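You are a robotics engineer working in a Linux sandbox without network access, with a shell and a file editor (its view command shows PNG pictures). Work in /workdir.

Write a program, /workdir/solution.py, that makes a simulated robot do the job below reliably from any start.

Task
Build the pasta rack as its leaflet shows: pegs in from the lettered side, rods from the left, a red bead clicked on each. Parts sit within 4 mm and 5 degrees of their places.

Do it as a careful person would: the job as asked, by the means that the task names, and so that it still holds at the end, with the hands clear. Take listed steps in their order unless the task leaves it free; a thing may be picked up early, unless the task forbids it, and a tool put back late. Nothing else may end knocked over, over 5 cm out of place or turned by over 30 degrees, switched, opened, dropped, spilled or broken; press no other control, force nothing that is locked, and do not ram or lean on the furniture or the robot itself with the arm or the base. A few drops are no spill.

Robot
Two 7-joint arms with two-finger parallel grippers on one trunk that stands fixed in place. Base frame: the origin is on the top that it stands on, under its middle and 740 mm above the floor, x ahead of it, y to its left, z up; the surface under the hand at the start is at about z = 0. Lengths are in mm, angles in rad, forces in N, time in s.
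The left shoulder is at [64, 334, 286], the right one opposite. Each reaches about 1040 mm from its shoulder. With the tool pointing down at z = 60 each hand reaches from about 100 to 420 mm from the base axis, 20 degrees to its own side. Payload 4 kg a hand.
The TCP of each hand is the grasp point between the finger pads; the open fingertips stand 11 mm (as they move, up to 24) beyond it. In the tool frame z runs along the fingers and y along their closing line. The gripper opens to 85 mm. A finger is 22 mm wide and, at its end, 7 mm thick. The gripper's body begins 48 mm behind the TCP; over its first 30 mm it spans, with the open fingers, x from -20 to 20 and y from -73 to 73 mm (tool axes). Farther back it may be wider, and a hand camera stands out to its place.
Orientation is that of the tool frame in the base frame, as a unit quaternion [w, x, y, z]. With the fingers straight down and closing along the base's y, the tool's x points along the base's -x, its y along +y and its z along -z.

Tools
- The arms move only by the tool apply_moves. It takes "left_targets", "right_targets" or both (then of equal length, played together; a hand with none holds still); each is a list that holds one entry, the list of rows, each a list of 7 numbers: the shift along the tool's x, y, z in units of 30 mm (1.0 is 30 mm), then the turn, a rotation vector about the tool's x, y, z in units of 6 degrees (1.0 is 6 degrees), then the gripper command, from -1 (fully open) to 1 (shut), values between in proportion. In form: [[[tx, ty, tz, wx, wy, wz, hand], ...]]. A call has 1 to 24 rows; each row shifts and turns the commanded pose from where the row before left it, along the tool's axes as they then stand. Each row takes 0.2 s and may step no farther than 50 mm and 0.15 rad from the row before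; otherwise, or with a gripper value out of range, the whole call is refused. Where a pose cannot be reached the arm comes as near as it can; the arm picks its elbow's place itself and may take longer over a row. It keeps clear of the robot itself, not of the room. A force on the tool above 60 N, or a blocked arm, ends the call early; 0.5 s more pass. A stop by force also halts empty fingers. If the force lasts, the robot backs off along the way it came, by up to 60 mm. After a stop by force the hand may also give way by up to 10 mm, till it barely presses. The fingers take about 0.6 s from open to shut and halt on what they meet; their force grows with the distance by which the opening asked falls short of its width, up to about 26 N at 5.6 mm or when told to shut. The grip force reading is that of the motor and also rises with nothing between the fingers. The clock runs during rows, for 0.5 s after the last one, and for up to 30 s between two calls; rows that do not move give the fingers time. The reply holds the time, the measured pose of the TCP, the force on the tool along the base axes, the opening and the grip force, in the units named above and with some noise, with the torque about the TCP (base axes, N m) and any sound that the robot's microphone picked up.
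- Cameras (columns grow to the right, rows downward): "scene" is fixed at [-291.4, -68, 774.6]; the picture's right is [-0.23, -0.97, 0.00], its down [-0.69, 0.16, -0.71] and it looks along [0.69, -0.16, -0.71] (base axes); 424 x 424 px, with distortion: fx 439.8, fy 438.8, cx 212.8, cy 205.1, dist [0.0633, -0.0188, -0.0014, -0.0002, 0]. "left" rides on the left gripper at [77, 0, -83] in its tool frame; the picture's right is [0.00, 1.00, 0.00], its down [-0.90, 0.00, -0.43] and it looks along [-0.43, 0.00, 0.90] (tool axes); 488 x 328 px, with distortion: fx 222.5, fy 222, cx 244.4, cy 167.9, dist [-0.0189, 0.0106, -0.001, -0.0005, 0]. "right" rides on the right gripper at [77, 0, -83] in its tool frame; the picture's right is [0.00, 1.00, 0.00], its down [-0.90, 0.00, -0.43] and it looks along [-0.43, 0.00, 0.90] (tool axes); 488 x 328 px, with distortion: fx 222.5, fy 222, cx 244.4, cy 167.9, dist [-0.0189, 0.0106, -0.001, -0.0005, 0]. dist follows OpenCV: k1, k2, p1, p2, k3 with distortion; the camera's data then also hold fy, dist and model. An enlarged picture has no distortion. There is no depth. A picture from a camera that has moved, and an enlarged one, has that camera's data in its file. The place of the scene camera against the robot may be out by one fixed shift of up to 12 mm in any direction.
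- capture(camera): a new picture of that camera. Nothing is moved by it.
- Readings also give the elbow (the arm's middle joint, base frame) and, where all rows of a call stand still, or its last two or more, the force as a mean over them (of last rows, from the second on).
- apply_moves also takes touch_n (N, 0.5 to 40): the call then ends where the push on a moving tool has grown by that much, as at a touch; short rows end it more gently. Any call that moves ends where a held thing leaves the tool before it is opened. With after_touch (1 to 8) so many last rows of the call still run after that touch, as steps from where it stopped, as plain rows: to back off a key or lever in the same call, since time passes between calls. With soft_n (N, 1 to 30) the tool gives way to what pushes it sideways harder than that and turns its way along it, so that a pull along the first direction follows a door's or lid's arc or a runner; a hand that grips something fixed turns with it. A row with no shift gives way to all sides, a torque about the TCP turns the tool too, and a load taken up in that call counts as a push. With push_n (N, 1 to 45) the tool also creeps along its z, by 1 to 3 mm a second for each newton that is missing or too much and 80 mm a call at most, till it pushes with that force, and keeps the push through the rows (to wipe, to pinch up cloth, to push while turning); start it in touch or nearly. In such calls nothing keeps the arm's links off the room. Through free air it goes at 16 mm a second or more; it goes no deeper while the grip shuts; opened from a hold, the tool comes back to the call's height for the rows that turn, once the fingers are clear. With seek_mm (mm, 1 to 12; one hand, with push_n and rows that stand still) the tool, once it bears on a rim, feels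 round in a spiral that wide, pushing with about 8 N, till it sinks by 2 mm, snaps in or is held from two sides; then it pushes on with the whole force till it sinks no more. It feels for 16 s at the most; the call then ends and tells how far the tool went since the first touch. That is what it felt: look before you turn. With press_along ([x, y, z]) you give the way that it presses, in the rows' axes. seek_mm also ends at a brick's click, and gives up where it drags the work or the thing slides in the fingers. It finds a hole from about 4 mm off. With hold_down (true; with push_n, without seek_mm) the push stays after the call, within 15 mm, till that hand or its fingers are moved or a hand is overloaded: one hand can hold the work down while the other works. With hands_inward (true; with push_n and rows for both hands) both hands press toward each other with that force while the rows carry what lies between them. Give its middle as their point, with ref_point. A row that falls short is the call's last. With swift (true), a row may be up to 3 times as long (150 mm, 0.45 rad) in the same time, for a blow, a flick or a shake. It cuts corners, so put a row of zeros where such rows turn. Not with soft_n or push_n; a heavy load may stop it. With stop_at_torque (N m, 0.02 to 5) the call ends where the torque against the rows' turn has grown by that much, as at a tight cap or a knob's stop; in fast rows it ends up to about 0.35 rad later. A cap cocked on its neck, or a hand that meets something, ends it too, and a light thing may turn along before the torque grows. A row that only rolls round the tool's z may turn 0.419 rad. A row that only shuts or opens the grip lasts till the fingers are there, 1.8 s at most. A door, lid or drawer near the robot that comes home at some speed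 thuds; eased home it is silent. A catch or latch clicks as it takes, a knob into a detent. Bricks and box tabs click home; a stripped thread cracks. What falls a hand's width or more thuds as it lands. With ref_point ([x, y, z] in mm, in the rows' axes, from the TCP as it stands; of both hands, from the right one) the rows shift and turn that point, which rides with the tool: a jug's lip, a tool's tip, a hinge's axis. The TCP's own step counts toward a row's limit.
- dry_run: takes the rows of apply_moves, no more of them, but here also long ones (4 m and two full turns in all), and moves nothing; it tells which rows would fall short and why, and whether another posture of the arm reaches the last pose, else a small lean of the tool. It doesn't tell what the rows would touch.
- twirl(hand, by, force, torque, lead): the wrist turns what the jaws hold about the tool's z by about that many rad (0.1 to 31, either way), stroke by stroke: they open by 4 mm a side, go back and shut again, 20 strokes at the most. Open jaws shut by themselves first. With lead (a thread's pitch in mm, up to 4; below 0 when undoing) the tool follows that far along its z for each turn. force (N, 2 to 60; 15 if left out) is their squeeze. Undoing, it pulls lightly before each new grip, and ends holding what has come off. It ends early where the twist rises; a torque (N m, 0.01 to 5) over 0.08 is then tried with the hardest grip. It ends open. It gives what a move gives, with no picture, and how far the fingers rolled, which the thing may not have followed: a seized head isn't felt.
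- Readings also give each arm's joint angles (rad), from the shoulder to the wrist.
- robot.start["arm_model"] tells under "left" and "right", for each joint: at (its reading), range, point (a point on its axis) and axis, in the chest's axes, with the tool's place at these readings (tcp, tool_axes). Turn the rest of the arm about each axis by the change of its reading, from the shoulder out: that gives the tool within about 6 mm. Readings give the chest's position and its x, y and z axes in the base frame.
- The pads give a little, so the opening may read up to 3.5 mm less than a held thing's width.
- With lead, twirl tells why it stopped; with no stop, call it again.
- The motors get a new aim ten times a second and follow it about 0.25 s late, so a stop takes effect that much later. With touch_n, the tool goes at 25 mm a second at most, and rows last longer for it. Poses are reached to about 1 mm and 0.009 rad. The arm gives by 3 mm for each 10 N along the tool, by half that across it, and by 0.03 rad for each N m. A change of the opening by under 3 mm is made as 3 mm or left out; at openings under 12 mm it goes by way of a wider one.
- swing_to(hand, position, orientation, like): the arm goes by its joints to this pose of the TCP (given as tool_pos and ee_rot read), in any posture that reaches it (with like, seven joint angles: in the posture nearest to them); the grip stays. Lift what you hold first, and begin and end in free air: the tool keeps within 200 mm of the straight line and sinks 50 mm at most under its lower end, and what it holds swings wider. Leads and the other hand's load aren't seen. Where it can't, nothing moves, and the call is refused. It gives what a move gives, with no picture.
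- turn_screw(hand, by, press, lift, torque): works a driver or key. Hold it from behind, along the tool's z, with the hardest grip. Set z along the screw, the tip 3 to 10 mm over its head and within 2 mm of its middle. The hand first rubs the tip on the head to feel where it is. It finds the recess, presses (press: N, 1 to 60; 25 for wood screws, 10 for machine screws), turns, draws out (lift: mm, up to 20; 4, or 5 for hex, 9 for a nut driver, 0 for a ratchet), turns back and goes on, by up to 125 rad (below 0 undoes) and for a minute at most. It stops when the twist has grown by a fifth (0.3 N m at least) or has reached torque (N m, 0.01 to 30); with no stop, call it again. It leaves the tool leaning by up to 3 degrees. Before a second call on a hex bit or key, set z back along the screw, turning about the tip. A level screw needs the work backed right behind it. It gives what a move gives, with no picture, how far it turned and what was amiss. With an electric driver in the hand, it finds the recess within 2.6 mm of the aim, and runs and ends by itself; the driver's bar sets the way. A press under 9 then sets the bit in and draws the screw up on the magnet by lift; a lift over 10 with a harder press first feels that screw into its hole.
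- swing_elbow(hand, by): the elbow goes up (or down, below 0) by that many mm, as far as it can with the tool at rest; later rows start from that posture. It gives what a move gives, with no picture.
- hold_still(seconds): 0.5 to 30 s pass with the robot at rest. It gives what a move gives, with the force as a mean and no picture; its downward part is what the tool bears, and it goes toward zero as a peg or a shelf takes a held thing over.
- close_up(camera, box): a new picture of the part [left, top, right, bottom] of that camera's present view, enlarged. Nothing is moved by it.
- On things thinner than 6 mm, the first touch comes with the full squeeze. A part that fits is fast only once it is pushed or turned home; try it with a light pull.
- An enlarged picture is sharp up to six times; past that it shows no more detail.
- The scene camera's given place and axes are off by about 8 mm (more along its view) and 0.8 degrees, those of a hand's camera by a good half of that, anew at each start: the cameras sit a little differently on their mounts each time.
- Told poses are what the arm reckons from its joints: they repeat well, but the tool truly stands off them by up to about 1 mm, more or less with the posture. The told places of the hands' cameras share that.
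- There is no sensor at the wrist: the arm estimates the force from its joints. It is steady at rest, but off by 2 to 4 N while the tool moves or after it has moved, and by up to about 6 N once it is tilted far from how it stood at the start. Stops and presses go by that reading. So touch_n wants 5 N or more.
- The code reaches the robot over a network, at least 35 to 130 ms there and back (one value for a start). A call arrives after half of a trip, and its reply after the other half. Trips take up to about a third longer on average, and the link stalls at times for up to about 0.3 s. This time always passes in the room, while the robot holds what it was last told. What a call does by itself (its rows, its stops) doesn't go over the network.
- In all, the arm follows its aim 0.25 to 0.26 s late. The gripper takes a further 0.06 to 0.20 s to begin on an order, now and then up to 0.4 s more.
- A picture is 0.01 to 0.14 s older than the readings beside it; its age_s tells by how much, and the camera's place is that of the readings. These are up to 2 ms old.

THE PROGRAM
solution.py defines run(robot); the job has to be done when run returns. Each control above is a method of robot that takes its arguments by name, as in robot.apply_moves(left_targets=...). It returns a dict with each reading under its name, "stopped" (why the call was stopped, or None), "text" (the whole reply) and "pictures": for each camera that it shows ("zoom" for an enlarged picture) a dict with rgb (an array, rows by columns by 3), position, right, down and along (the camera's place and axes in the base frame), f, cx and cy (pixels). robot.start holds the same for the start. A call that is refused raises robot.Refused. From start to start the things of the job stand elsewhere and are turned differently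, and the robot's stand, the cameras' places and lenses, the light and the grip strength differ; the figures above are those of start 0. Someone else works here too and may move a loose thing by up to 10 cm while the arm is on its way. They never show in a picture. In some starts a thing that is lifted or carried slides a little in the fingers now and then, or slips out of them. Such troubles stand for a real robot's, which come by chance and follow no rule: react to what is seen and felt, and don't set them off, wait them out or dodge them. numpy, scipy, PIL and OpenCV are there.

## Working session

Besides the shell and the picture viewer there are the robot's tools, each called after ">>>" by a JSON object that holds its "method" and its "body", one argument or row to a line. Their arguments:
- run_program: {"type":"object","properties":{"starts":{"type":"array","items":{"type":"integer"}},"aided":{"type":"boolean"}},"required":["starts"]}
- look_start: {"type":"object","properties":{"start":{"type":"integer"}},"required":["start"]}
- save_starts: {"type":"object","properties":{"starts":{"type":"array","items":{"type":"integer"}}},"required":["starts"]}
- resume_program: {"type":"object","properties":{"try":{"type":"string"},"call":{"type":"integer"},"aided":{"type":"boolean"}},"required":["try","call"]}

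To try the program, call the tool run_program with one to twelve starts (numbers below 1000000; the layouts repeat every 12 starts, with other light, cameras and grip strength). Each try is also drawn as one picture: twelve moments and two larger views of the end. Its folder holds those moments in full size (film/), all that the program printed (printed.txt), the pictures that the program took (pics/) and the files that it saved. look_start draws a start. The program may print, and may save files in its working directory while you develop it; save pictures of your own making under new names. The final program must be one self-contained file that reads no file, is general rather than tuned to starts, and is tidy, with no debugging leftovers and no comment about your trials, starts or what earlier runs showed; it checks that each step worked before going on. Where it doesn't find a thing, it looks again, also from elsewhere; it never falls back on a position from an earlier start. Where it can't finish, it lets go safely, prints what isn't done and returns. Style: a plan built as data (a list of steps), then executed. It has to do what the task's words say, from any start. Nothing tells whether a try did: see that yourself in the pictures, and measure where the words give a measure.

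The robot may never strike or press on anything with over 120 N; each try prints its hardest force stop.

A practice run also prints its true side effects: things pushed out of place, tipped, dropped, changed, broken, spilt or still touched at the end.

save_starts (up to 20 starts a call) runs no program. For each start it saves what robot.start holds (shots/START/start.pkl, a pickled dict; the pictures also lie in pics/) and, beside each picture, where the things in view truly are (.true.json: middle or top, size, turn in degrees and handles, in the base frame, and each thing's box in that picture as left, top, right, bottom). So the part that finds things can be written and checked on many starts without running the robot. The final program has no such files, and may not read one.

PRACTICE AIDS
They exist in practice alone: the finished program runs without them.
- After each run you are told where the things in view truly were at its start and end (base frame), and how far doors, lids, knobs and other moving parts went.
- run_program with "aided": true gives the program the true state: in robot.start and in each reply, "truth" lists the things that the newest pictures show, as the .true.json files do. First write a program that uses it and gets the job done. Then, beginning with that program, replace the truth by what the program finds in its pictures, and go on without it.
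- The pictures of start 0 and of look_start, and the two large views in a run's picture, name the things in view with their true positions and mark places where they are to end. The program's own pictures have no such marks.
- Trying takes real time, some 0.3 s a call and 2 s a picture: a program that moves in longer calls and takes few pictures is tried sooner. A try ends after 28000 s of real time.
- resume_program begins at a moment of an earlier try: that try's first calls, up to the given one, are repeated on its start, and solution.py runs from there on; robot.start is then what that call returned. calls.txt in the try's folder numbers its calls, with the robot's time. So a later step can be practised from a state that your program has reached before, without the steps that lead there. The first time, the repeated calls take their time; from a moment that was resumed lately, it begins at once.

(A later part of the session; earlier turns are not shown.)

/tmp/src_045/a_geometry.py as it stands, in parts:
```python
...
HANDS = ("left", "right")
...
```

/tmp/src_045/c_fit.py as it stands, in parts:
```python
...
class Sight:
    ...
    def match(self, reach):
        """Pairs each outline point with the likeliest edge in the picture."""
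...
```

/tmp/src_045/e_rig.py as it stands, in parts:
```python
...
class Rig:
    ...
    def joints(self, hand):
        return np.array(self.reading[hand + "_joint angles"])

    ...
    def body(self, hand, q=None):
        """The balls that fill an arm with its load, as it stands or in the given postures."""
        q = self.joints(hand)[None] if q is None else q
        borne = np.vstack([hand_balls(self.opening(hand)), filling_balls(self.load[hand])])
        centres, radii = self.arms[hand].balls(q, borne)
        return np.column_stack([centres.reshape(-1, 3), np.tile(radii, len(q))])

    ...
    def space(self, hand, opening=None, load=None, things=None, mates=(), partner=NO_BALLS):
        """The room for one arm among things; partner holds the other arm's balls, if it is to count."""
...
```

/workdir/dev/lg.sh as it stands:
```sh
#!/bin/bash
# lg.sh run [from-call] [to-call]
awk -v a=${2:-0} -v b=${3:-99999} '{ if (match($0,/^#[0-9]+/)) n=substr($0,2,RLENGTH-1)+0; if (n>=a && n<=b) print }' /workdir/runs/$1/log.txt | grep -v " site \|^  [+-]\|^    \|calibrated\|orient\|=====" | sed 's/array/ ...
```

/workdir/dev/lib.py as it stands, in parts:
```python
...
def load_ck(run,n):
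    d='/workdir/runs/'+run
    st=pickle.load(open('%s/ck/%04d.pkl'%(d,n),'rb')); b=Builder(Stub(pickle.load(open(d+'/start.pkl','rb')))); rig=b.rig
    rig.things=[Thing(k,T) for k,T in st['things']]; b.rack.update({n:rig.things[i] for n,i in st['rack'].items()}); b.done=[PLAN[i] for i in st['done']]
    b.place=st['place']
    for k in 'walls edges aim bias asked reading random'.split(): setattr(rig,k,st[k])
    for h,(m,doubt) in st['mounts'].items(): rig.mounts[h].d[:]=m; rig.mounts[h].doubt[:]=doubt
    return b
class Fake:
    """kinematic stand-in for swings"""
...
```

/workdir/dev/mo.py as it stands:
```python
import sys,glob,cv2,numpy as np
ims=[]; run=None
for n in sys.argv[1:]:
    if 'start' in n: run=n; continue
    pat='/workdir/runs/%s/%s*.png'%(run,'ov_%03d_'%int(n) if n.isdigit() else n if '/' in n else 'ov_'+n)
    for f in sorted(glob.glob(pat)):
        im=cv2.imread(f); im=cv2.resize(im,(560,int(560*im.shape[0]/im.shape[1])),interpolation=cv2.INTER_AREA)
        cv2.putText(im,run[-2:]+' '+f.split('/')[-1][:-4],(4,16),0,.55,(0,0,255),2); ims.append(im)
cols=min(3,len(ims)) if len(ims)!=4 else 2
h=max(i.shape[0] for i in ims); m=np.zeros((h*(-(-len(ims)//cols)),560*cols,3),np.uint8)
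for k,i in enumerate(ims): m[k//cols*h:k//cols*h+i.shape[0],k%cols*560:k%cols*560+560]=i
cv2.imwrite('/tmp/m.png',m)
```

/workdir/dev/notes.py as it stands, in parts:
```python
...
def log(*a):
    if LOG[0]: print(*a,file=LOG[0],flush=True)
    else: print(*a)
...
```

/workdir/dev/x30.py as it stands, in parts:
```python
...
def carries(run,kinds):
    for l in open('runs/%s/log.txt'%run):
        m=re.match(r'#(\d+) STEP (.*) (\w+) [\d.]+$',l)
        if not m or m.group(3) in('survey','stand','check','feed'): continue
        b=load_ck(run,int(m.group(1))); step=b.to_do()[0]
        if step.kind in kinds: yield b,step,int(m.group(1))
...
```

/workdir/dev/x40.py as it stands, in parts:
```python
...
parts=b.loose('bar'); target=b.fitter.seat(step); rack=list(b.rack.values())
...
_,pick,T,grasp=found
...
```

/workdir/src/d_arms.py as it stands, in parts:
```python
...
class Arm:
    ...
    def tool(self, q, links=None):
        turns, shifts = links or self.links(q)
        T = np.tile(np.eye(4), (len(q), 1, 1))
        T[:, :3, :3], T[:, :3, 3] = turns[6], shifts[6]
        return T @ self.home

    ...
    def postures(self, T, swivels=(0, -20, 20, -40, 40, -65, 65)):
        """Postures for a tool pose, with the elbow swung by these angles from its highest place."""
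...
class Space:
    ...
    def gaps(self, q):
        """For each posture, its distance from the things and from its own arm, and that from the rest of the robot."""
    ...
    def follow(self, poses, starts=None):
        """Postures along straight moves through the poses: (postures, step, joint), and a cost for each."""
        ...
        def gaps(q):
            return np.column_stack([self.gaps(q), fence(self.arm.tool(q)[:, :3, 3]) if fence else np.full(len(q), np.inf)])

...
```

```bash
cd /workdir; cat > dev/x41.py <<'E'
exec(open('/workdir/dev/x40.py').read().split('q=pick.trail')[0])
arm=rig.arms[hand]
things=[t for t in rig.things if t is not parts[0]]
sp=rig.space(hand,grasp.opening,things=things)
P=arm.postures(pick.poses[0]); print(np.column_stack([P,sp.gaps(P)]))
tr,c=sp.follow(pick.poses); print(np.column_stack([tr[:,0],c]))
print(rig.edges)
E
OMP_NUM_THREADS=1 python dev/x41.py; ls runs/045_start79/film | head -3; ls runs/045_start79/*.png | grep -v ov_ | head
```

```text
left [ 0.35  0.42  0.81  1.52 -0.09  1.74  0.5 ] [360.  415.5 313.8]
right [ 1.13  0.15 -0.09  0.9  -0.09 -1.2  -2.14] [ 192.6  -69.5 1163.4]
right cross bar
right [-2.44 -0.69 -1.91  2.33 -0.65  1.21 -2.61] [ 218.96 -284.36  111.81]
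gaps now [[ 31.42 209.52]] goal [[  4.97 226.13]]
gaps now [[ 31.42 216.8 ]] goal [[  4.97 226.13]]
[[  -0.09    0.38    0.      2.35   -0.25    0.86    2.92   -4.18  249.07]
 [  -0.09    0.38    0.      2.35    2.89   -0.86   -0.22   -3.94  249.07]
 [   0.5     0.46    0.78    2.37    2.64   -0.99    0.18    5.17  249.07]
 [  -2.7    -0.48   -2.35    2.33   -0.48    1.01   -2.91    4.94  249.07]
 [  -2.7    -0.48   -2.35    2.33    2.66   -1.01    0.23    5.17  249.07]
 [  -0.66    0.51   -0.75    2.33    0.1     0.83    2.45 -112.92  249.07]
 [   2.41   -0.48    2.4     2.37    0.12    0.82    2.5  -100.79  249.07]
 [   0.78    0.67    1.25    2.38   -0.66    1.19   -2.64    4.96  234.28]
 [   0.78    0.67    1.24    2.38    2.48   -1.19    0.5     5.14  234.18]
 [  -2.44   -0.69   -1.91    2.33   -0.65    1.21   -2.61    4.97  226.13]
 [  -2.44   -0.69   -1.91    2.32    2.49   -1.21    0.53    5.14  226.05]
 [  -0.9     0.73   -1.17    2.32    0.42    0.91    2.01 -206.72  249.07]
 [  -0.9     0.73   -1.17    2.32   -2.72   -0.91   -1.13 -206.42  249.07]
 [   2.17   -0.71    1.95    2.38    0.43    0.9     2.04 -200.66  249.07]
 [   2.17   -0.71    1.95    2.38   -2.71   -0.9    -1.11 -200.32  249.07]
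 [   0.86    0.99    1.6     2.38   -0.75    1.49   -2.31    5.    215.09]
 [   0.86    0.99    1.6     2.38    2.39   -1.49    0.83    5.1   215.05]
 [  -2.34   -1.     -1.56    2.32   -0.76    1.5    -2.3     5.01  208.83]
 [  -2.34   -1.     -1.57    2.32    2.39   -1.5     0.84    5.1   208.8 ]
 [  -0.97    1.05   -1.51    2.32    0.69    1.13    1.57 -289.09  249.07]
 [  -0.97    1.05   -1.51    2.32   -2.45   -1.13   -1.57 -288.94  249.07]
 [   2.11   -1.04    1.61    2.38    0.69    1.12    1.58 -288.02  249.07]
 [   2.11   -1.04    1.61    2.38   -2.45   -1.12   -1.56 -287.85  249.07]]
[[-2.7  -0.48 -2.35  2.33 -0.48  1.01 -2.91  2.38]
 [-2.7  -0.48 -2.35  2.33  2.66 -1.01  0.23  2.33]
 [-2.44 -0.69 -1.91  2.33 -0.65  1.21 -2.61  2.33]
 [-2.44 -0.69 -1.91  2.32  2.49 -1.21  0.53  2.31]
 [-2.34 -1.   -1.56  2.32 -0.76  1.5  -2.3   2.31]
 [-2.34 -1.   -1.57  2.32  2.39 -1.5   0.84  2.29]]
[(array([-1., -0.,  0.]), np.float64(103.2480000000005)), (array([-0., -1.,  0.]), np.float64(432.0)), (array([1., 0., 0.]), np.float64(696.0)), (array([0., 1., 0.]), np.float64(1041.0))]
00_0s.png
01_44s.png
02_99s.png
runs/045_start79/film.png
```

```bash
cd /workdir; W=150 dev/lg.sh 045_start79 425 900 | grep -v "measure\|seated\|held" | head -40; sed -n '394,403p' runs/045_start79/calls.txt | cut -c1-220; cat > dev/x42.py <<'E'
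exec(open('/workdir/dev/lib.py').read())
b=load_ck('045_start79',419); rig=b.rig; Fake(rig)
for h in HANDS: print(h, rig.joints(h), rig.tool(h)[:3,3])
sp=rig.space('right',partner=rig.body('left')); print(sp.gaps(rig.joints('right')[None]))
print(rig.body('right')[:13].round())
E
OMP_NUM_THREADS=1 python dev/x42.py
```

```text
#425 peer no clear route for the right arm t=899.2 pos [ 62.6 -39.8 1164.2] F [-0.3 2.4 -4.1] open 40.0 0.1 
#458 STEP right cross bar sink 973.2
#458 fetch right cross bar ('right', 27, ([-0., 6., 42.]), ([ 224., -288., 22.]))
#459 TROUBLE no clear route for the right arm
#459 peer no clear route for the right arm t=975.6 pos [ 251.6 -158.6 161.8] F [ 2.3 -0.1 -0.2] open 40.0 0.1 
#470 peer no clear route for the right arm t=1018.9 pos [ 576.2 -79.4 1009.6] F [-1.3 1.5 -2.3] open 40.0 0.1 
#504 STEP right cross bar sink 1099.7
#504 fetch right cross bar ('right', 27, ([-0., 6., 42.]), ([ 224., -288., 22.]))
#505 TROUBLE no clear route for the right arm
#505 peer no clear route for the right arm t=1101.6 pos [ 251.6 -158.6 161.2] F [ 2. 0.7 -0.9] open 40.0 0.0 
#515 peer no clear route for the right arm t=1145.5 pos [ 577.1 -79.7 1010.1] F [-2.7 1.9 -2.6] open 40.0 0.1 
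#551 STEP right cross bar sink 1226.8
#551 fetch right cross bar ('right', 27, ([-0., 6., 42.]), ([ 225., -288., 22.]))
#552 TROUBLE no clear route for the right arm
#552 peer no clear route for the right arm t=1229.2 pos [ 251.5 -158.6 161.2] F [ 2. 1.2 -0.5] open 40.0 0.0 
#561 peer no clear route for the right arm t=1271.8 pos [ 577.2 -79.7 1009.9] F [-1.7 2.5 -3.4] open 40.0 0.1 
#595 STEP right cross bar sink 1348.8
#595 fetch right cross bar ('right', 27, ([-0., 6., 42.]), ([ 224., -287., 22.]))
#596 TROUBLE no clear route for the right arm
#596 peer no clear route for the right arm t=1350.7 pos [ 251.7 -158.2 161.6] F [1.7 1.5 0.1] open 40.0 0.1 
#606 peer no clear route for the right arm t=1394.8 pos [ 576.9 -80. 1010.4] F [-1.9 1.3 -3.6] open 40.0 0.1 
#639 STEP right cross bar sink 1473.0
#639 fetch right cross bar ('right', 27, ([-0., 6., 42.]), ([ 224., -288., 22.]))
#640 TROUBLE no clear route for the right arm
#640 peer no clear route for the right arm t=1475.1 pos [ 251. -158.4 161.1] F [ 2.6 1.5 -0.5] open 40.0 0.0 
#649 peer no clear route for the right arm t=1515.7 pos [ 576.1 -79.4 1009.9] F [-2.1 0.7 -1.9] open 40.0 0.0 
#684 STEP right cross bar sink 1594.1
#684 fetch right cross bar ('right', 27, ([-0., 6., 42.]), ([ 225., -287., 22.]))
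#685 TROUBLE no clear route for the right arm
394 784.4 s apply_moves
395 797.8 s apply_moves
396 809.8 s swing_to
397 812.3 s swing_to
398 814.7 s swing_to
399 815.9 s hold_still
400 816.0 s capture
401 820.5 s swing_to
402 828.0 s swing_to
403 829.9 s swing_to
left [0.29 0.33 0.01 1.88 0.34 1.31 0.63] [359.8 348.5 223.9]
right [ 1.54  0.15 -0.08  0.9  -0.03 -1.2  -2.13] [  62.6  -39.7 1164.2]
[[ 34.43 101.25]]
[[  65. -321.  348.   62.]
 [  66. -312.  407.   56.]
 [  66. -302.  466.   54.]
 [  66. -293.  525.   54.]
 [  67. -284.  584.   56.]
 [  67. -275.  643.   62.]
 [  67. -266.  702.   72.]
 [  63. -212.  733.   60.]
 [  61. -168.  758.   52.]
 [  58. -125.  783.   48.]
 [  55.  -81.  808.   48.]
 [  52.  -38.  833.   50.]
 [  49.    6.  858.   58.]]
```

```bash
cd /workdir; grep -n "refused\|astray\|TROUBLE\|STEP\|peer" runs/045_start72/log.txt | cut -c1-190 | tail -42; grep -c refused runs/04[345]_start*/log.txt | tr '\n' ' ' | sed 's/runs\///g; s/\/log.txt//g'
```

```text
2:#0 STEP look at the table survey 0.0
3:#18 peer no clear route for the left arm t=23.8 pos [ 39.7  40.3 313.1] F [-1.9  0.5 -0.5] open 85.2 0.1 | None | []
4:#28 refused right [ 1.2   0.36 -0.08  1.24  0.11  1.23 -2.19] -> [ 1.32  0.42 -0.02  1.19  0.1   1.2  -2.22] [257.2 192.7 378.2] [221.6  234.33 369.42]
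5:#28 refused right [ 1.2   0.36 -0.08  1.24  0.11  1.23 -2.19] -> [ 1.27  0.39 -0.03  1.21  0.1   1.21 -2.21] [257.2 192.7 378.2] [240.41 213.79 374.06]
6:#28 refused right [ 1.2   0.36 -0.08  1.24  0.11  1.23 -2.19] -> [ 1.31  0.42 -0.04  1.19  0.1   1.2  -2.23] [257.2 192.7 378.2] [221.16 234.38 369.36]
7:#28 refused right [ 1.2   0.36 -0.08  1.24  0.11  1.23 -2.19] -> [ 1.25  0.39 -0.06  1.21  0.1   1.21 -2.21] [257.2 192.7 378.2] [239.69 213.9  374.04]
8:#28 refused right [ 1.2   0.36 -0.08  1.24  0.11  1.23 -2.19] -> [ 1.31  0.42 -0.04  1.19  0.1   1.2  -2.23] [257.2 192.7 378.2] [221.16 234.38 369.36]
9:#28 refused right [ 1.2   0.36 -0.08  1.24  0.11  1.23 -2.19] -> [ 1.25  0.39 -0.06  1.21  0.1   1.21 -2.21] [257.2 192.7 378.2] [239.69 213.9  374.04]
10:#28 peer no clear route for the right arm t=54.6 pos [257.2 192.7 378.2] F [ 0.3  0.  -1.3] open 85.2 0.1 | None | []
11:#42 peer no clear route for the left arm t=72.9 pos [  91.6  112.2 1088.8] F [-3.9  2.2  0. ] open 85.2 0.1 | None | []
12:#46 refused right [ 1.16  0.2  -0.04  1.43 -0.12  1.03 -0.82] -> [ 1.3   0.2  -0.    1.41 -0.22  1.05 -0.76] [227.1 185.2 405.9] [147.32 206.78 419.65]
13:#47 refused right [ 1.19  0.2  -0.08  1.43 -0.15  1.03 -0.81] -> [ 1.3   0.2  -0.    1.41 -0.22  1.05 -0.76] [187.3 197.  412. ] [147.32 206.78 419.65]
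14:#47 refused right [ 1.19  0.2  -0.08  1.43 -0.15  1.03 -0.81] -> [ 1.3   0.2  -0.    1.41 -0.22  1.05 -0.76] [187.3 197.  412. ] [147.32 206.78 419.65]
15:#48 refused right [ 1.2   0.2  -0.1   1.42 -0.17  1.04 -0.8 ] -> [ 1.3   0.2  -0.    1.41 -0.22  1.05 -0.76] [167.9 201.6 415.2] [147.32 206.78 419.65]
16:#48 refused right [ 1.2   0.2  -0.1   1.42 -0.17  1.04 -0.8 ] -> [ 1.3   0.2  -0.    1.41 -0.22  1.05 -0.76] [167.9 201.6 415.2] [147.32 206.78 419.65]
17:#49 refused right [ 1.2   0.2  -0.11  1.41 -0.17  1.04 -0.8 ] -> [ 1.3   0.2  -0.    1.41 -0.22  1.05 -0.76] [158.  204.1 416.9] [147.32 206.78 419.65]
18:#49 peer no clear route for the right arm t=91.9 pos [158.  204.1 416.9] F [ 0.1 -1.1 -0.1] open 85.2 0.0 | None | []
19:#49 refused right [ 1.2   0.2  -0.11  1.41 -0.17  1.04 -0.8 ] -> [ 1.09  0.21 -0.09  1.4  -0.17  1.04 -0.72] [158.  204.1 416.9] [225.22 192.62 417.29]
20:#49 refused right [ 1.2   0.2  -0.11  1.41 -0.17  1.04 -0.8 ] -> [ 1.15  0.21 -0.1   1.41 -0.17  1.04 -0.75] [158.  204.1 416.9] [193.12 199.07 416.75]
21:#50 refused right [ 1.18  0.2  -0.1   1.41 -0.18  1.05 -0.77] -> [ 1.13  0.21 -0.1   1.4  -0.17  1.04 -0.75] [176.  201.7 417. ] [200.28 197.81 416.87]
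22:#50 refused right [ 1.18  0.2  -0.1   1.41 -0.18  1.05 -0.77] -> [ 1.06  0.22 -0.09  1.39 -0.17  1.05 -0.69] [176.  201.7 417. ] [245.15 188.05 414.57]
23:#50 refused right [ 1.18  0.2  -0.1   1.41 -0.18  1.05 -0.77] -> [ 1.12  0.21 -0.09  1.4  -0.17  1.05 -0.73] [176.  201.7 417. ] [211.76 195.45 415.67]
38:    view = self.peer(np.array([(*spot, 10)]), (470, 560), slopes=(89, 75, 62), dislike=lambda axes, along: 6 + 6 * along[:, 2])
39:  File "solution.py", line 2091, in peer
043_start48:2 043_start49:0 043_start50:3 043_start51:3 043_start57:0 043_start59:1 044_start60:13 044_start61:1 044_start62:3 044_start63:1 044_start64:0 044_start65:7 044_start66:3 044_start67:1 044_start68:1 044_start69:1 044_start70:5 044_start71:5 045_start72:17 045_start73:0 045_start74:1 045_start75:1 045_start76:0 045_start77:2 045_start78:2 045_start79:1 045_start80:0 045_start81:0 045_start82:3 045_start83:1 
```

```bash
cd /workdir; sed -n '26,56p' runs/045_start72/calls.txt | cut -c1-200 | tr '\n' ';'; echo; grep -n "class Counted" -A25 dev/proto.py | cut -c1-200; python - <<'E'
import pickle
s=pickle.load(open('/workdir/runs/045_start72/start.pkl','rb'))
for k in ('left_tool_pos','right_tool_pos','left_joint angles','right_joint angles','chest position'): print(k,s[k])
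E
ls runs/045_start72/film
```

```text
26 52.2 s swing_to;27 53.3 s swing_to;28 54.6 s swing_to;29 56.9 s swing_to;30 58.3 s swing_to;31 59.6 s swing_to;32 60.8 s swing_to;33 61.9 s swing_to;34 63.0 s swing_to;35 64.1 s hold_still;36 64.3 s capture;37 66.0 s swing_to;38 67.3 s swing_to;39 69.5 s swing_to;40 71.8 s swing_to;41 72.9 s hold_still;42 73.1 s capture;43 83.6 s swing_to;44 85.3 s swing_to;45 87.2 s swing_to;46 88.2 s swing_to;47 89.5 s swing_to;48 90.7 s swing_to;49 91.9 s swing_to;50 94.3 s swing_to;
39:class Counted:
40-    def __init__(s,robot,n=0):
41-        s.r=robot; s.n=n; s.start=robot.start; s.Refused=robot.Refused; s.f=None
42-        if False: s.f=open('tape.pkl','wb'); pickle.dump(packed(robot.start),s.f)
43-    def __getattr__(s,name):
44-        f=getattr(s.r,name)
45-        def g(**k):
46-            try: r=f(**k); s.n+=1
47-            except s.Refused as e:
48-                if s.f: pickle.dump((name,k,str(e)),s.f); s.f.flush()
49-                raise
50-            if s.f: pickle.dump((name,k,packed(r)),s.f); s.f.flush()
51-            return r
52-        return g
53-class Tape:
54-    offline=True
55-    class Refused(Exception): pass
56-    def __init__(s,run):
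57-        import glob
58-        s.f=open(glob.glob('/workdir/runs/%s*/tape.pkl'%run)[0],'rb'); s.start=unpacked(pickle.load(s.f))
59-    def __getattr__(s,name):
60-        def g(**k):
61-            n,kk,r=pickle.load(s.f); assert n==name,(n,name)
62-            if isinstance(r,str): raise s.Refused(r)
63-            return unpacked(r)
64-        return g
left_tool_pos [375.7, -0.2, 277.1]
right_tool_pos [407.4, -476.4, 342.7]
left_joint angles [0.731, 0.384, -0.108, 1.478, 0.042, 1.283, 2.297]
right_joint angles [0.449, 0.229, 1.079, 1.595, -0.202, 1.44, -2.496]
chest position [-0.1, 0.0, 285.8]
00_0s.png
01_8s.png
02_19s.png
03_34s.png
04_40s.png
05_50s.png
06_55s.png
07_66s.png
08_72s.png
09_84s.png
10_95s.png
11_95s.png
```

View /workdir/runs/045_start72/film.png

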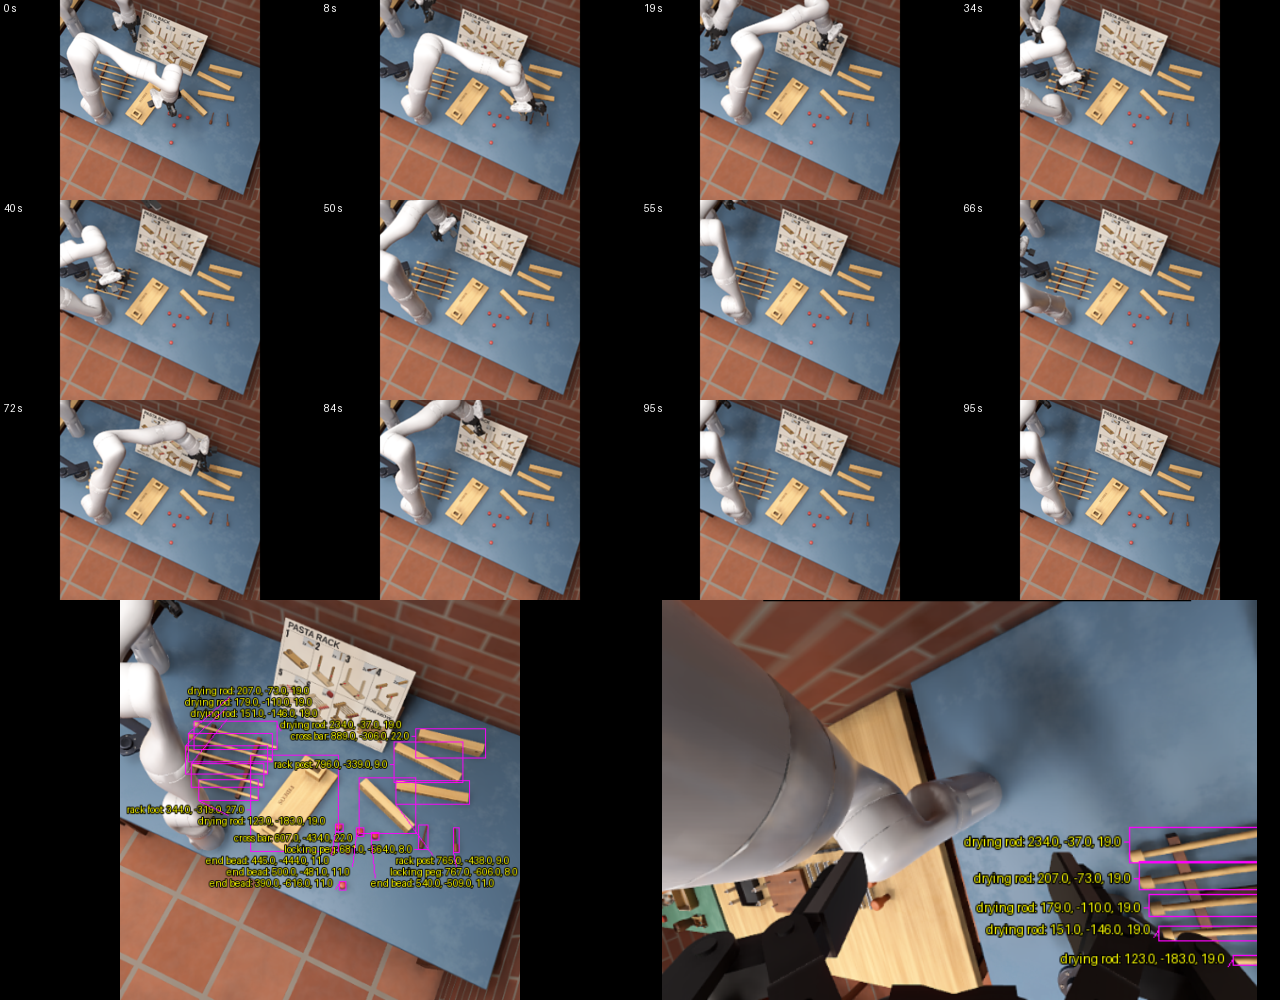

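```bash
cd /workdir; W=170 dev/lg.sh 045_start83 655 790 | cut -c1-150 | head -90
```

```text
#660 measure foot sup 0.85 0.67 n 375 [-2.14 -0.93 -0. 0. 0. 0.78] 
#662 measure bar sup 0.99 0.99 n 319 [-0.56 -0.02 0.17 0.09 -0.36 0.91] 
#663 held rod sup 0.83 0.65 n 150 [ 0.2 0.33 -0.02 -0.04 0.07 -0.03] 
#666 pushed t=1186.3 pos [237.6 473. 281.6] F [-1.9 4.9 0.8] open 9.9 39.9 
#667 measure bar sup 0.97 0.90 n 311 [ 8.74 -5.93 0.4 -0.15 1.48 2.96] WIDE
#667 inside [ 12. -1.09 123.09]
#669 measure bar sup 0.98 0.97 n 330 [ 0.85 -7.58 0.18 -0.03 -0.37 2.26] 
#670 measure foot sup 0.86 0.64 n 300 [-3.63 -2.54 -0. 0. 0. 1.64] 
#672 measure bar sup 0.99 0.98 n 322 [-1.05 -0.27 0.02 0.06 -0.38 0.79] 
#673 held rod sup 0.85 0.74 n 150 [ 6.25 0.62 -4.27 -0.27 0.07 0.08] WIDE
#675 pushed t=1195.3 pos [226.9 467.2 272.7] F [-1.1 4.7 -0.5] open 9.9 39.8 
#676 measure bar sup 0.97 0.90 n 314 [ 8.96 -6.37 0.44 -0.3 1.35 3.38] WIDE
#676 inside [ 12. -0.87 122.87]
#678 measure bar sup 0.99 0.98 n 331 [ 1.24 -8.16 0.05 -0.03 -0.32 2.63] 
#679 measure foot sup 0.85 0.68 n 362 [-3.63 -2.98 -0. 0. 0. 1.98] WIDE
#681 measure bar sup 0.97 0.94 n 320 [-1.03 -0.55 -0.11 0.07 -0.24 0.88] 
#682 held rod sup 0.84 0.78 n 153 [ 5.49 0. -0.75 0.01 0.09 -0.01] WIDE
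#688 aside bar sup 0.94 0.87 n 189 [-0.15 -0.58 -1.34 -0.01 -0.1 -0.05] 
#688 own rod sup 0.93 0.90 n 107 [-5.85 0.77 2.17 0.03 -1.86 -0.01] 
#688 aside rod sup 0.93 0.90 n 107 [-5.85 0.77 2.17 0.03 -1.86 -0.01] 
#688 tip shift [ -1.6 -0.68 -10.84]
#690 pushed t=1216.1 pos [215.7 461.3 272.5] F [ 1.7 -1.9 0.7] open 9.7 40.0 
#691 measure bar sup 0.98 0.97 n 308 [ 2.55 0.25 0.28 -0.07 0.26 0.93] 
#691 inside [ 12. 8.22 113.78]
#692 pushed t=1217.7 pos [218.1 448.8 272.6] F [ 1.4 -0.9 1.6] open 9.7 39.8 
#693 measure bar sup 0.99 0.99 n 308 [ 2.42 0.06 0.16 -0.02 0.26 0.88] 
#693 inside [ 21.22 20.89 101.11]
#694 pushed t=1221.0 pos [227.6 414. 272.8] F [ 1. -0.8 0.6] open 9.7 39.7 | TOUCH11 | []
#695 measure bar sup 0.42 0.19 n 336 [ 4.37 12.11 0.25 -0.17 -0.08 3.3 ] WIDE
#697 measure bar sup 0.74 0.12 n 320 [28.31 -2.26 0.89 0.35 -0.18 2.76] WIDE
#697 TROUBLE the left cross bar is not where it was
#703 ground (0, '')
#705 put 3.5 t=1247.2 pos [585.4 677.1 25. ] F [2.5 0.1 4.7] open 9.7 40.0 | TOUCH5 | []
#708 measure rod sup 0.96 0.93 n 111 [-3.24 1.79 -0. 0. 0. 0. ] 
#709 measure foot sup 0.68 0.24 n 398 [ 1.14 2.64 -0. 0. 0. 1.52] 
#710 measure rod sup 0.43 0.06 n 86 [-0.75 1.43 0. 0.27 0.58 -0.07] WIDE
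#710 seated rod 1 (False, ([-0.44, 1.37, -1.38, 0.34, 0.11, -0. ]), ([-0.18, 1.5 , 2.38, -0. , -0.1 , 0. ]))
#710 creep rod sup 0.42 0.06 n 86 [-0.59 1.11 0.02 0.2 0.42 0. ] 
#710 creep (np.False_, (0.0))
#716 measure rod sup 0.60 0.26 n 145 [ 0.02 1.13 0.67 -0.04 -0.61 0. ] 
#716 seated rod 1 (True, ([ 0.02, 1.13, 0.67, -0.04, -0.61, 0. ]), ([ 0.27, 1.28, 4.43, -0.38, -0.82, 0. ]))
#716 creep rod sup 0.62 0.24 n 145 [-0.18 1.63 0.62 0.17 -0.58 0. ] 
#716 creep (np.False_, (0.6))
#717 measure peg sup 0.00 0.02 n 26 [-0. 0. 0. 0. 0. -0.] 
#717 seated right peg (False, ([-0. , -0. , 1.09, 0. , 0. , -0. ]), ([-0. , -0. , 1.09, 0. , 0. , -0. ]))
#721 measure peg sup 0.36 0.16 n 53 [12.99 9.49 4.1 -0.2 -0.28 -0. ] WIDE
#721 seated right peg (False, ([0. , 0. , 1.09, 0. , 0. , 0. ]), ([0. , 0. , 1.09, 0. , 0. , 0. ]))
#729 measure peg sup 0.47 0.31 n 72 [-0.99 12.61 0.19 0.01 -0.02 -0. ] WIDE
#729 seated right peg (False, ([0. , 0. , 1.09, 0. , 0. , 0. ]), ([0. , 0. , 1.09, 0. , 0. , 0. ]))
#734 measure peg sup 0.45 0.32 n 72 [ 1.63 16.34 0.09 0.02 0. -0. ] WIDE
#734 seated right peg (False, ([0. , 0. , 1.09, 0. , 0. , 0. ]), ([0. , 0. , 1.09, 0. , 0. , 0. ]))
#739 measure peg sup 0.79 0.54 n 73 [-2.51 14.76 -0.89 -0.01 0.03 -0. ] WIDE
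#739 seated left peg (True, ([-2.51, 14.76, -0.89, -0.01, 0.03, -0. ]), ([-2.51, 14.76, -0.89, -0.01, 0.03, -0. ]))
#739 TROUBLE not in its seat: right peg
#743 gone rod (([521.47, 466.84, 18.5 ]), Fit(support=(0.1607407826875481), weakest=(0.19035990299901562), count=63))
```

```bash
cd /workdir; python dev/mo.py 045_start83 688 691 693 695 697 709; grep -n "force\|stopped" runs/045_start83/log.txt | grep -v "changed by as much" | cut -c1-220 | head
```

```text
81:#221 TROUBLE the left arm was stopped on its way: stopped (left hand): the held thing left the tool; the commanded pose is now the measured one
363:#858 peer the left arm was stopped on its way: stopped (left hand): the force on the tool passed its limit at 80 N (the readings are from after the stop); the commanded pose is now the measured one t=1585.7 pos [338.
```

View /tmp/m.png

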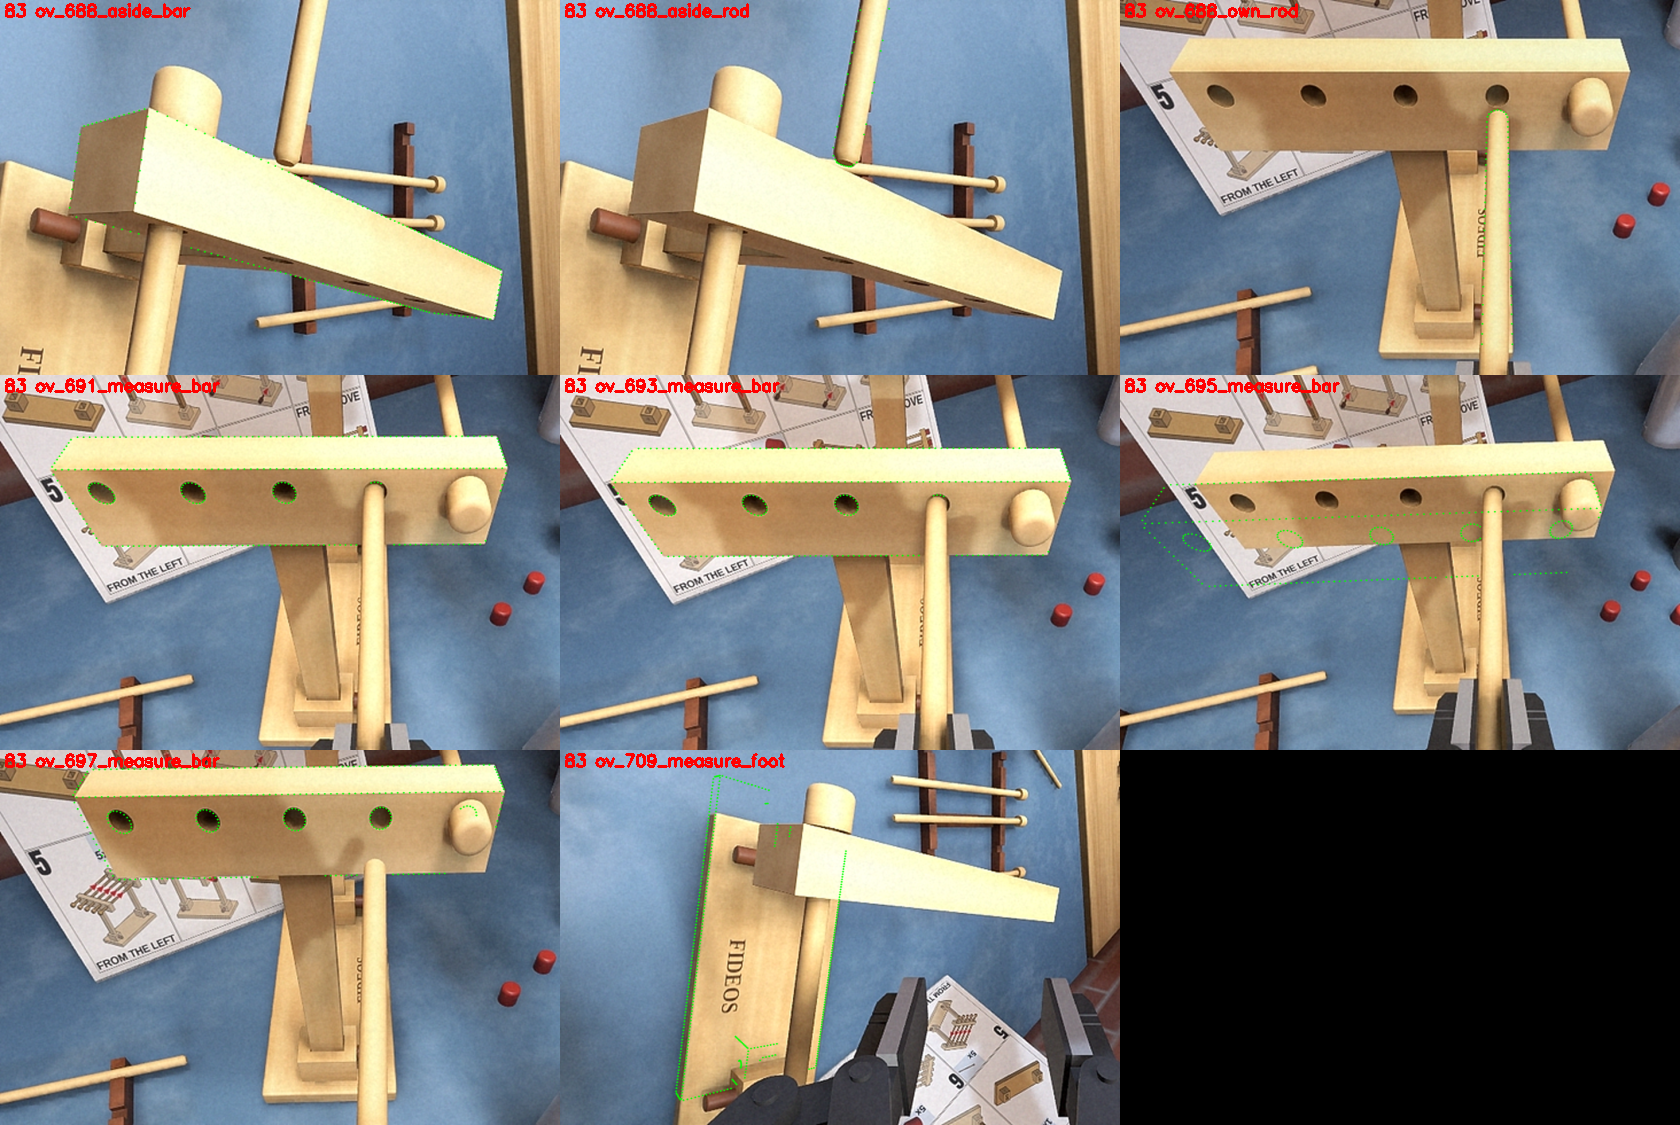

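```bash
cd /workdir; cat src/c_fit.py | sed -n '150,250p'; python - <<'E'
import re,glob,numpy as np
rows=[]
for f in glob.glob('/workdir/runs/04[3-5]_start*/log.txt'):
    for l in open(f):
        m=re.match(r'#(\d+) measure foot sup (\S+) (\S+) n (\d+)',l)
        if m: rows.append((f.split('/')[3],int(m[1]),float(m[2]),float(m[3]),int(m[4])))
a=np.array([r[2:] for r in rows]); print(len(a),np.percentile(a[:,0],[1,2,5,10,50]),np.percentile(a[:,1],[1,2,5,10,50]))
for r in rows:
    if r[3]<0.45 or r[2]<0.72: print(r,end=' ')
E
```

```text
        if step not in view.blurred:
            view.blurred[step] = cv2.GaussianBlur(view.rgb.astype(np.float32), (0, 0), max(0.8, step))
        image = view.blurred[step]
        line = uv[:, None] + offsets[:, None] * normal[:, None]
        gap = max(0.75, step) * normal[:, None]
        sides = [sum(sample(image, line + side * gap + k * along[:, None]) for k in (-2, 0, 2)) / 3
                 for side in (-1, 1)]
        change = (sides[1] - sides[0]) / (np.maximum(sides[0], sides[1]).mean(-1, keepdims=True) + 25)
        grey = change.mean(-1)
        strength = np.sqrt(grey ** 2 + 4 * ((change - grey[..., None]) ** 2).mean(-1))
        steep = np.linalg.norm(sides[1] - sides[0], axis=-1)
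        strength[~view.inside(line)] = 0
        return points, edge, anchor, normal, offsets, strength, steep, scale

    def match(self, reach):
        """Pairs each outline point with the likeliest edge in the picture."""
        points, edge, uv, normal, offsets, strength, steep, self.scale = self.profiles(reach)
        peak = np.zeros_like(strength)
        peak[:, 1:-1] = (steep[:, 1:-1] >= steep[:, :-2]) & (steep[:, 1:-1] > steep[:, 2:])
        worth = np.sqrt(np.minimum(strength, 0.25))
        shared = np.zeros_like(worth)
        for number in np.unique(edge):
            rows = edge == number
            shared[rows] = cv2.blur(worth[rows], (3, 9))
        score = peak * (strength > 0.02) * worth * shared * np.exp(-0.8 * (offsets / offsets[-1]) ** 2)
        best = np.clip(score.argmax(1), 1, len(offsets) - 2)
        rows = np.arange(len(points))
        found = score[rows, best] > 0
        a, b, c = (steep[rows, best + k] for k in (-1, 0, 1))
        fine = np.clip(0.5 * (a - c) / np.minimum(a - 2 * b + c, -1e-6), -0.5, 0.5)
        offset = offsets[best] + fine * (offsets[1] - offsets[0])
        self.points, self.normal, self.target = points, normal, uv + offset[:, None] * normal
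        self.trust = np.minimum(strength[rows, best] / 0.1, 1.0) * found

    def errors(self):
        return ((self.view.pixels(carry(self.place(), self.points)) - self.target) * self.normal).sum(1)


class Fit(namedtuple("Fit", "support weakest count")):
    @property
    def good(self):
        return self.support > 0.55 and self.weakest > 0.17 and self.count >= 12


def adjust(sights, looses, reach):
    """Adjusts the loose poses till the outlines' points lie on the edges that they were paired with, within about reach.

    Tells what share of the edges was met: in all, and among those that bear on the worst freedom.
    """
    free = [(loose, k) for loose in looses for k in range(6) if loose.leeway[k] > 0]
    leeway, now = np.array([(loose.leeway[k], loose.d[k]) for loose, k in free]).T
    scale = np.concatenate([np.full(len(s.points), s.scale) for s in sights])
    trust = np.concatenate([s.trust for s in sights])
    noise = 1.5 + 0.6 * scale
    errors = np.concatenate([s.errors() for s in sights])
    slopes = np.zeros((len(errors), len(free)))
    for column, (loose, k) in enumerate(free):
        loose.d[k] += 0.01
        slopes[:, column] = (np.concatenate([s.errors() for s in sights]) - errors) / 0.01
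        loose.d[k] -= 0.01
    slopes[np.abs(slopes) > 1e3] = 0
    step = np.zeros(len(free))
    for share, pull in ((1.0, 0.1), (0.6, 0.1), (0.4, 0.1), (0.3, 0.1), (0.25, 0.1), (0.25, 1.0)):
        width = np.maximum(share * reach * scale, 0.6 + 0.1 * scale)
        weight = trust / noise ** 2 / (1 + ((errors + slopes @ step) / width) ** 2) ** 2
        hessian = slopes.T @ (slopes * weight[:, None]) + np.diag(pull / leeway ** 2)
        step = -np.linalg.solve(hessian, slopes.T @ (weight * errors) + pull * now / leeway ** 2)
    for (loose, k), change, doubt in zip(free, step, np.sqrt(np.diag(np.linalg.inv(hessian)))):
        loose.d[k] += change
        loose.doubt[k] = doubt
    met = np.minimum(2 * trust, 1) / (1 + ((errors + slopes @ step) / (0.8 + 0.6 * scale)) ** 4)
    slopes, blind = slopes / noise[:, None], np.eye(len(free)) / 1.5 ** 2
    shares = np.linalg.eigvals(np.linalg.solve(slopes.T @ slopes + blind, slopes.T @ (slopes * met[:, None]) + blind))
    return Fit(met.sum() / max(len(met), 1), shares.real.min(), len(met))


def fit(sights, looses, reaches=(6, 4, 2.5, 1.5, 1, 0.7)):
    """Pairs outlines with edges and adjusts the loose poses, in turn and ever more narrowly."""
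    for reach in reaches:
        for sight in sights:
            sight.match(reach)
        result = adjust(sights, looses, reach)
    return result


def best_fit(sights, guesses, enough=0.9):
    """Fits from one guess after another, till one is good enough, and gives the best.

    A guess is a handicap and a loose pose; sights(loose) gives the sights that depend on it.
    """
    best = -np.inf, None, None
    for handicap, loose in guesses:
        result = fit(sights(loose), [loose])
        score = (result.support + result.weakest) / 2 - handicap - 0.01 * loose.strain
        if score > best[0]:
            best = score, loose, result
        if score > enough:
            break
    return best[1:]
908 [0.64   0.6714 0.74   0.78   0.89  ] [0.43   0.4614 0.52   0.59   0.77  ]
('044_start61', 1255, 0.7, 0.6, 358) ('044_start61', 1641, 0.68, 0.6, 414) ('044_start61', 1734, 0.65, 0.49, 251) ('043_start50', 261, 0.62, 0.67, 206) ('043_start50', 329, 0.85, 0.39, 189) ('043_start50', 333, 0.85, 0.43, 201) ('043_start50', 712, 0.65, 0.58, 378) ('045_start74', 224, 0.93, 0.4, 29) ('045_start74', 230, 0.93, 0.39, 29) ('045_start82', 379, 0.71, 0.58, 413) ('045_start82', 684, 0.65, 0.61, 444) ('045_start78', 346, 0.69, 0.56, 339) ('045_start78', 547, 0.65, 0.6, 376) ('045_start83', 709, 0.68, 0.24, 398) ('045_start83', 843, 0.66, 0.37, 172) ('045_start83', 929, 0.43, 0.29, 562) ('045_start83', 934, 0.67, 0.31, 360) ('044_start70', 282, 0.63, 0.55, 125) ('044_start70', 284, 0.64, 0.55, 133) ('044_start70', 345, 0.69, 0.54, 322) ('044_start70', 612, 0.71, 0.61, 393) ('043_start49', 377, 0.81, 0.43, 212) ('043_start49', 838, 0.92, 0.31, 151) ('045_start73', 323, 0.77, 0.44, 220) ('043_start48', 385, 0.62, 0.55, 143) ('043_start48', 462, 0.71, 0.61, 119) ('045_start81', 260,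 0.71, 0.72, 114) ('044_start64', 332, 0.64, 0.5, 309) ('044_start64', 623, 0.71, 0.61, 390) ('045_start77', 1025, 0.89, 0.43, 191) ('045_start77', 1148, 0.69, 0.56, 206) ('045_start79', 299, 0.83, 0.35, 329) ('045_start79', 338, 0.71, 0.52, 292) ('044_start60', 385, 0.54, 0.44, 225) ('044_start60', 443, 0.63, 0.65, 230) ('044_start60', 447, 0.69, 0.58, 239) ('044_start67', 426, 0.6, 0.55, 453) ('044_start68', 218, 0.71, 0.86, 266) ('044_start68', 222, 0.63, 0.66, 347) ('044_start68', 224, 0.65, 0.5, 360) ('044_start68', 226, 0.65, 0.69, 366) ('044_start68', 368, 0.63, 0.52, 463) 
```

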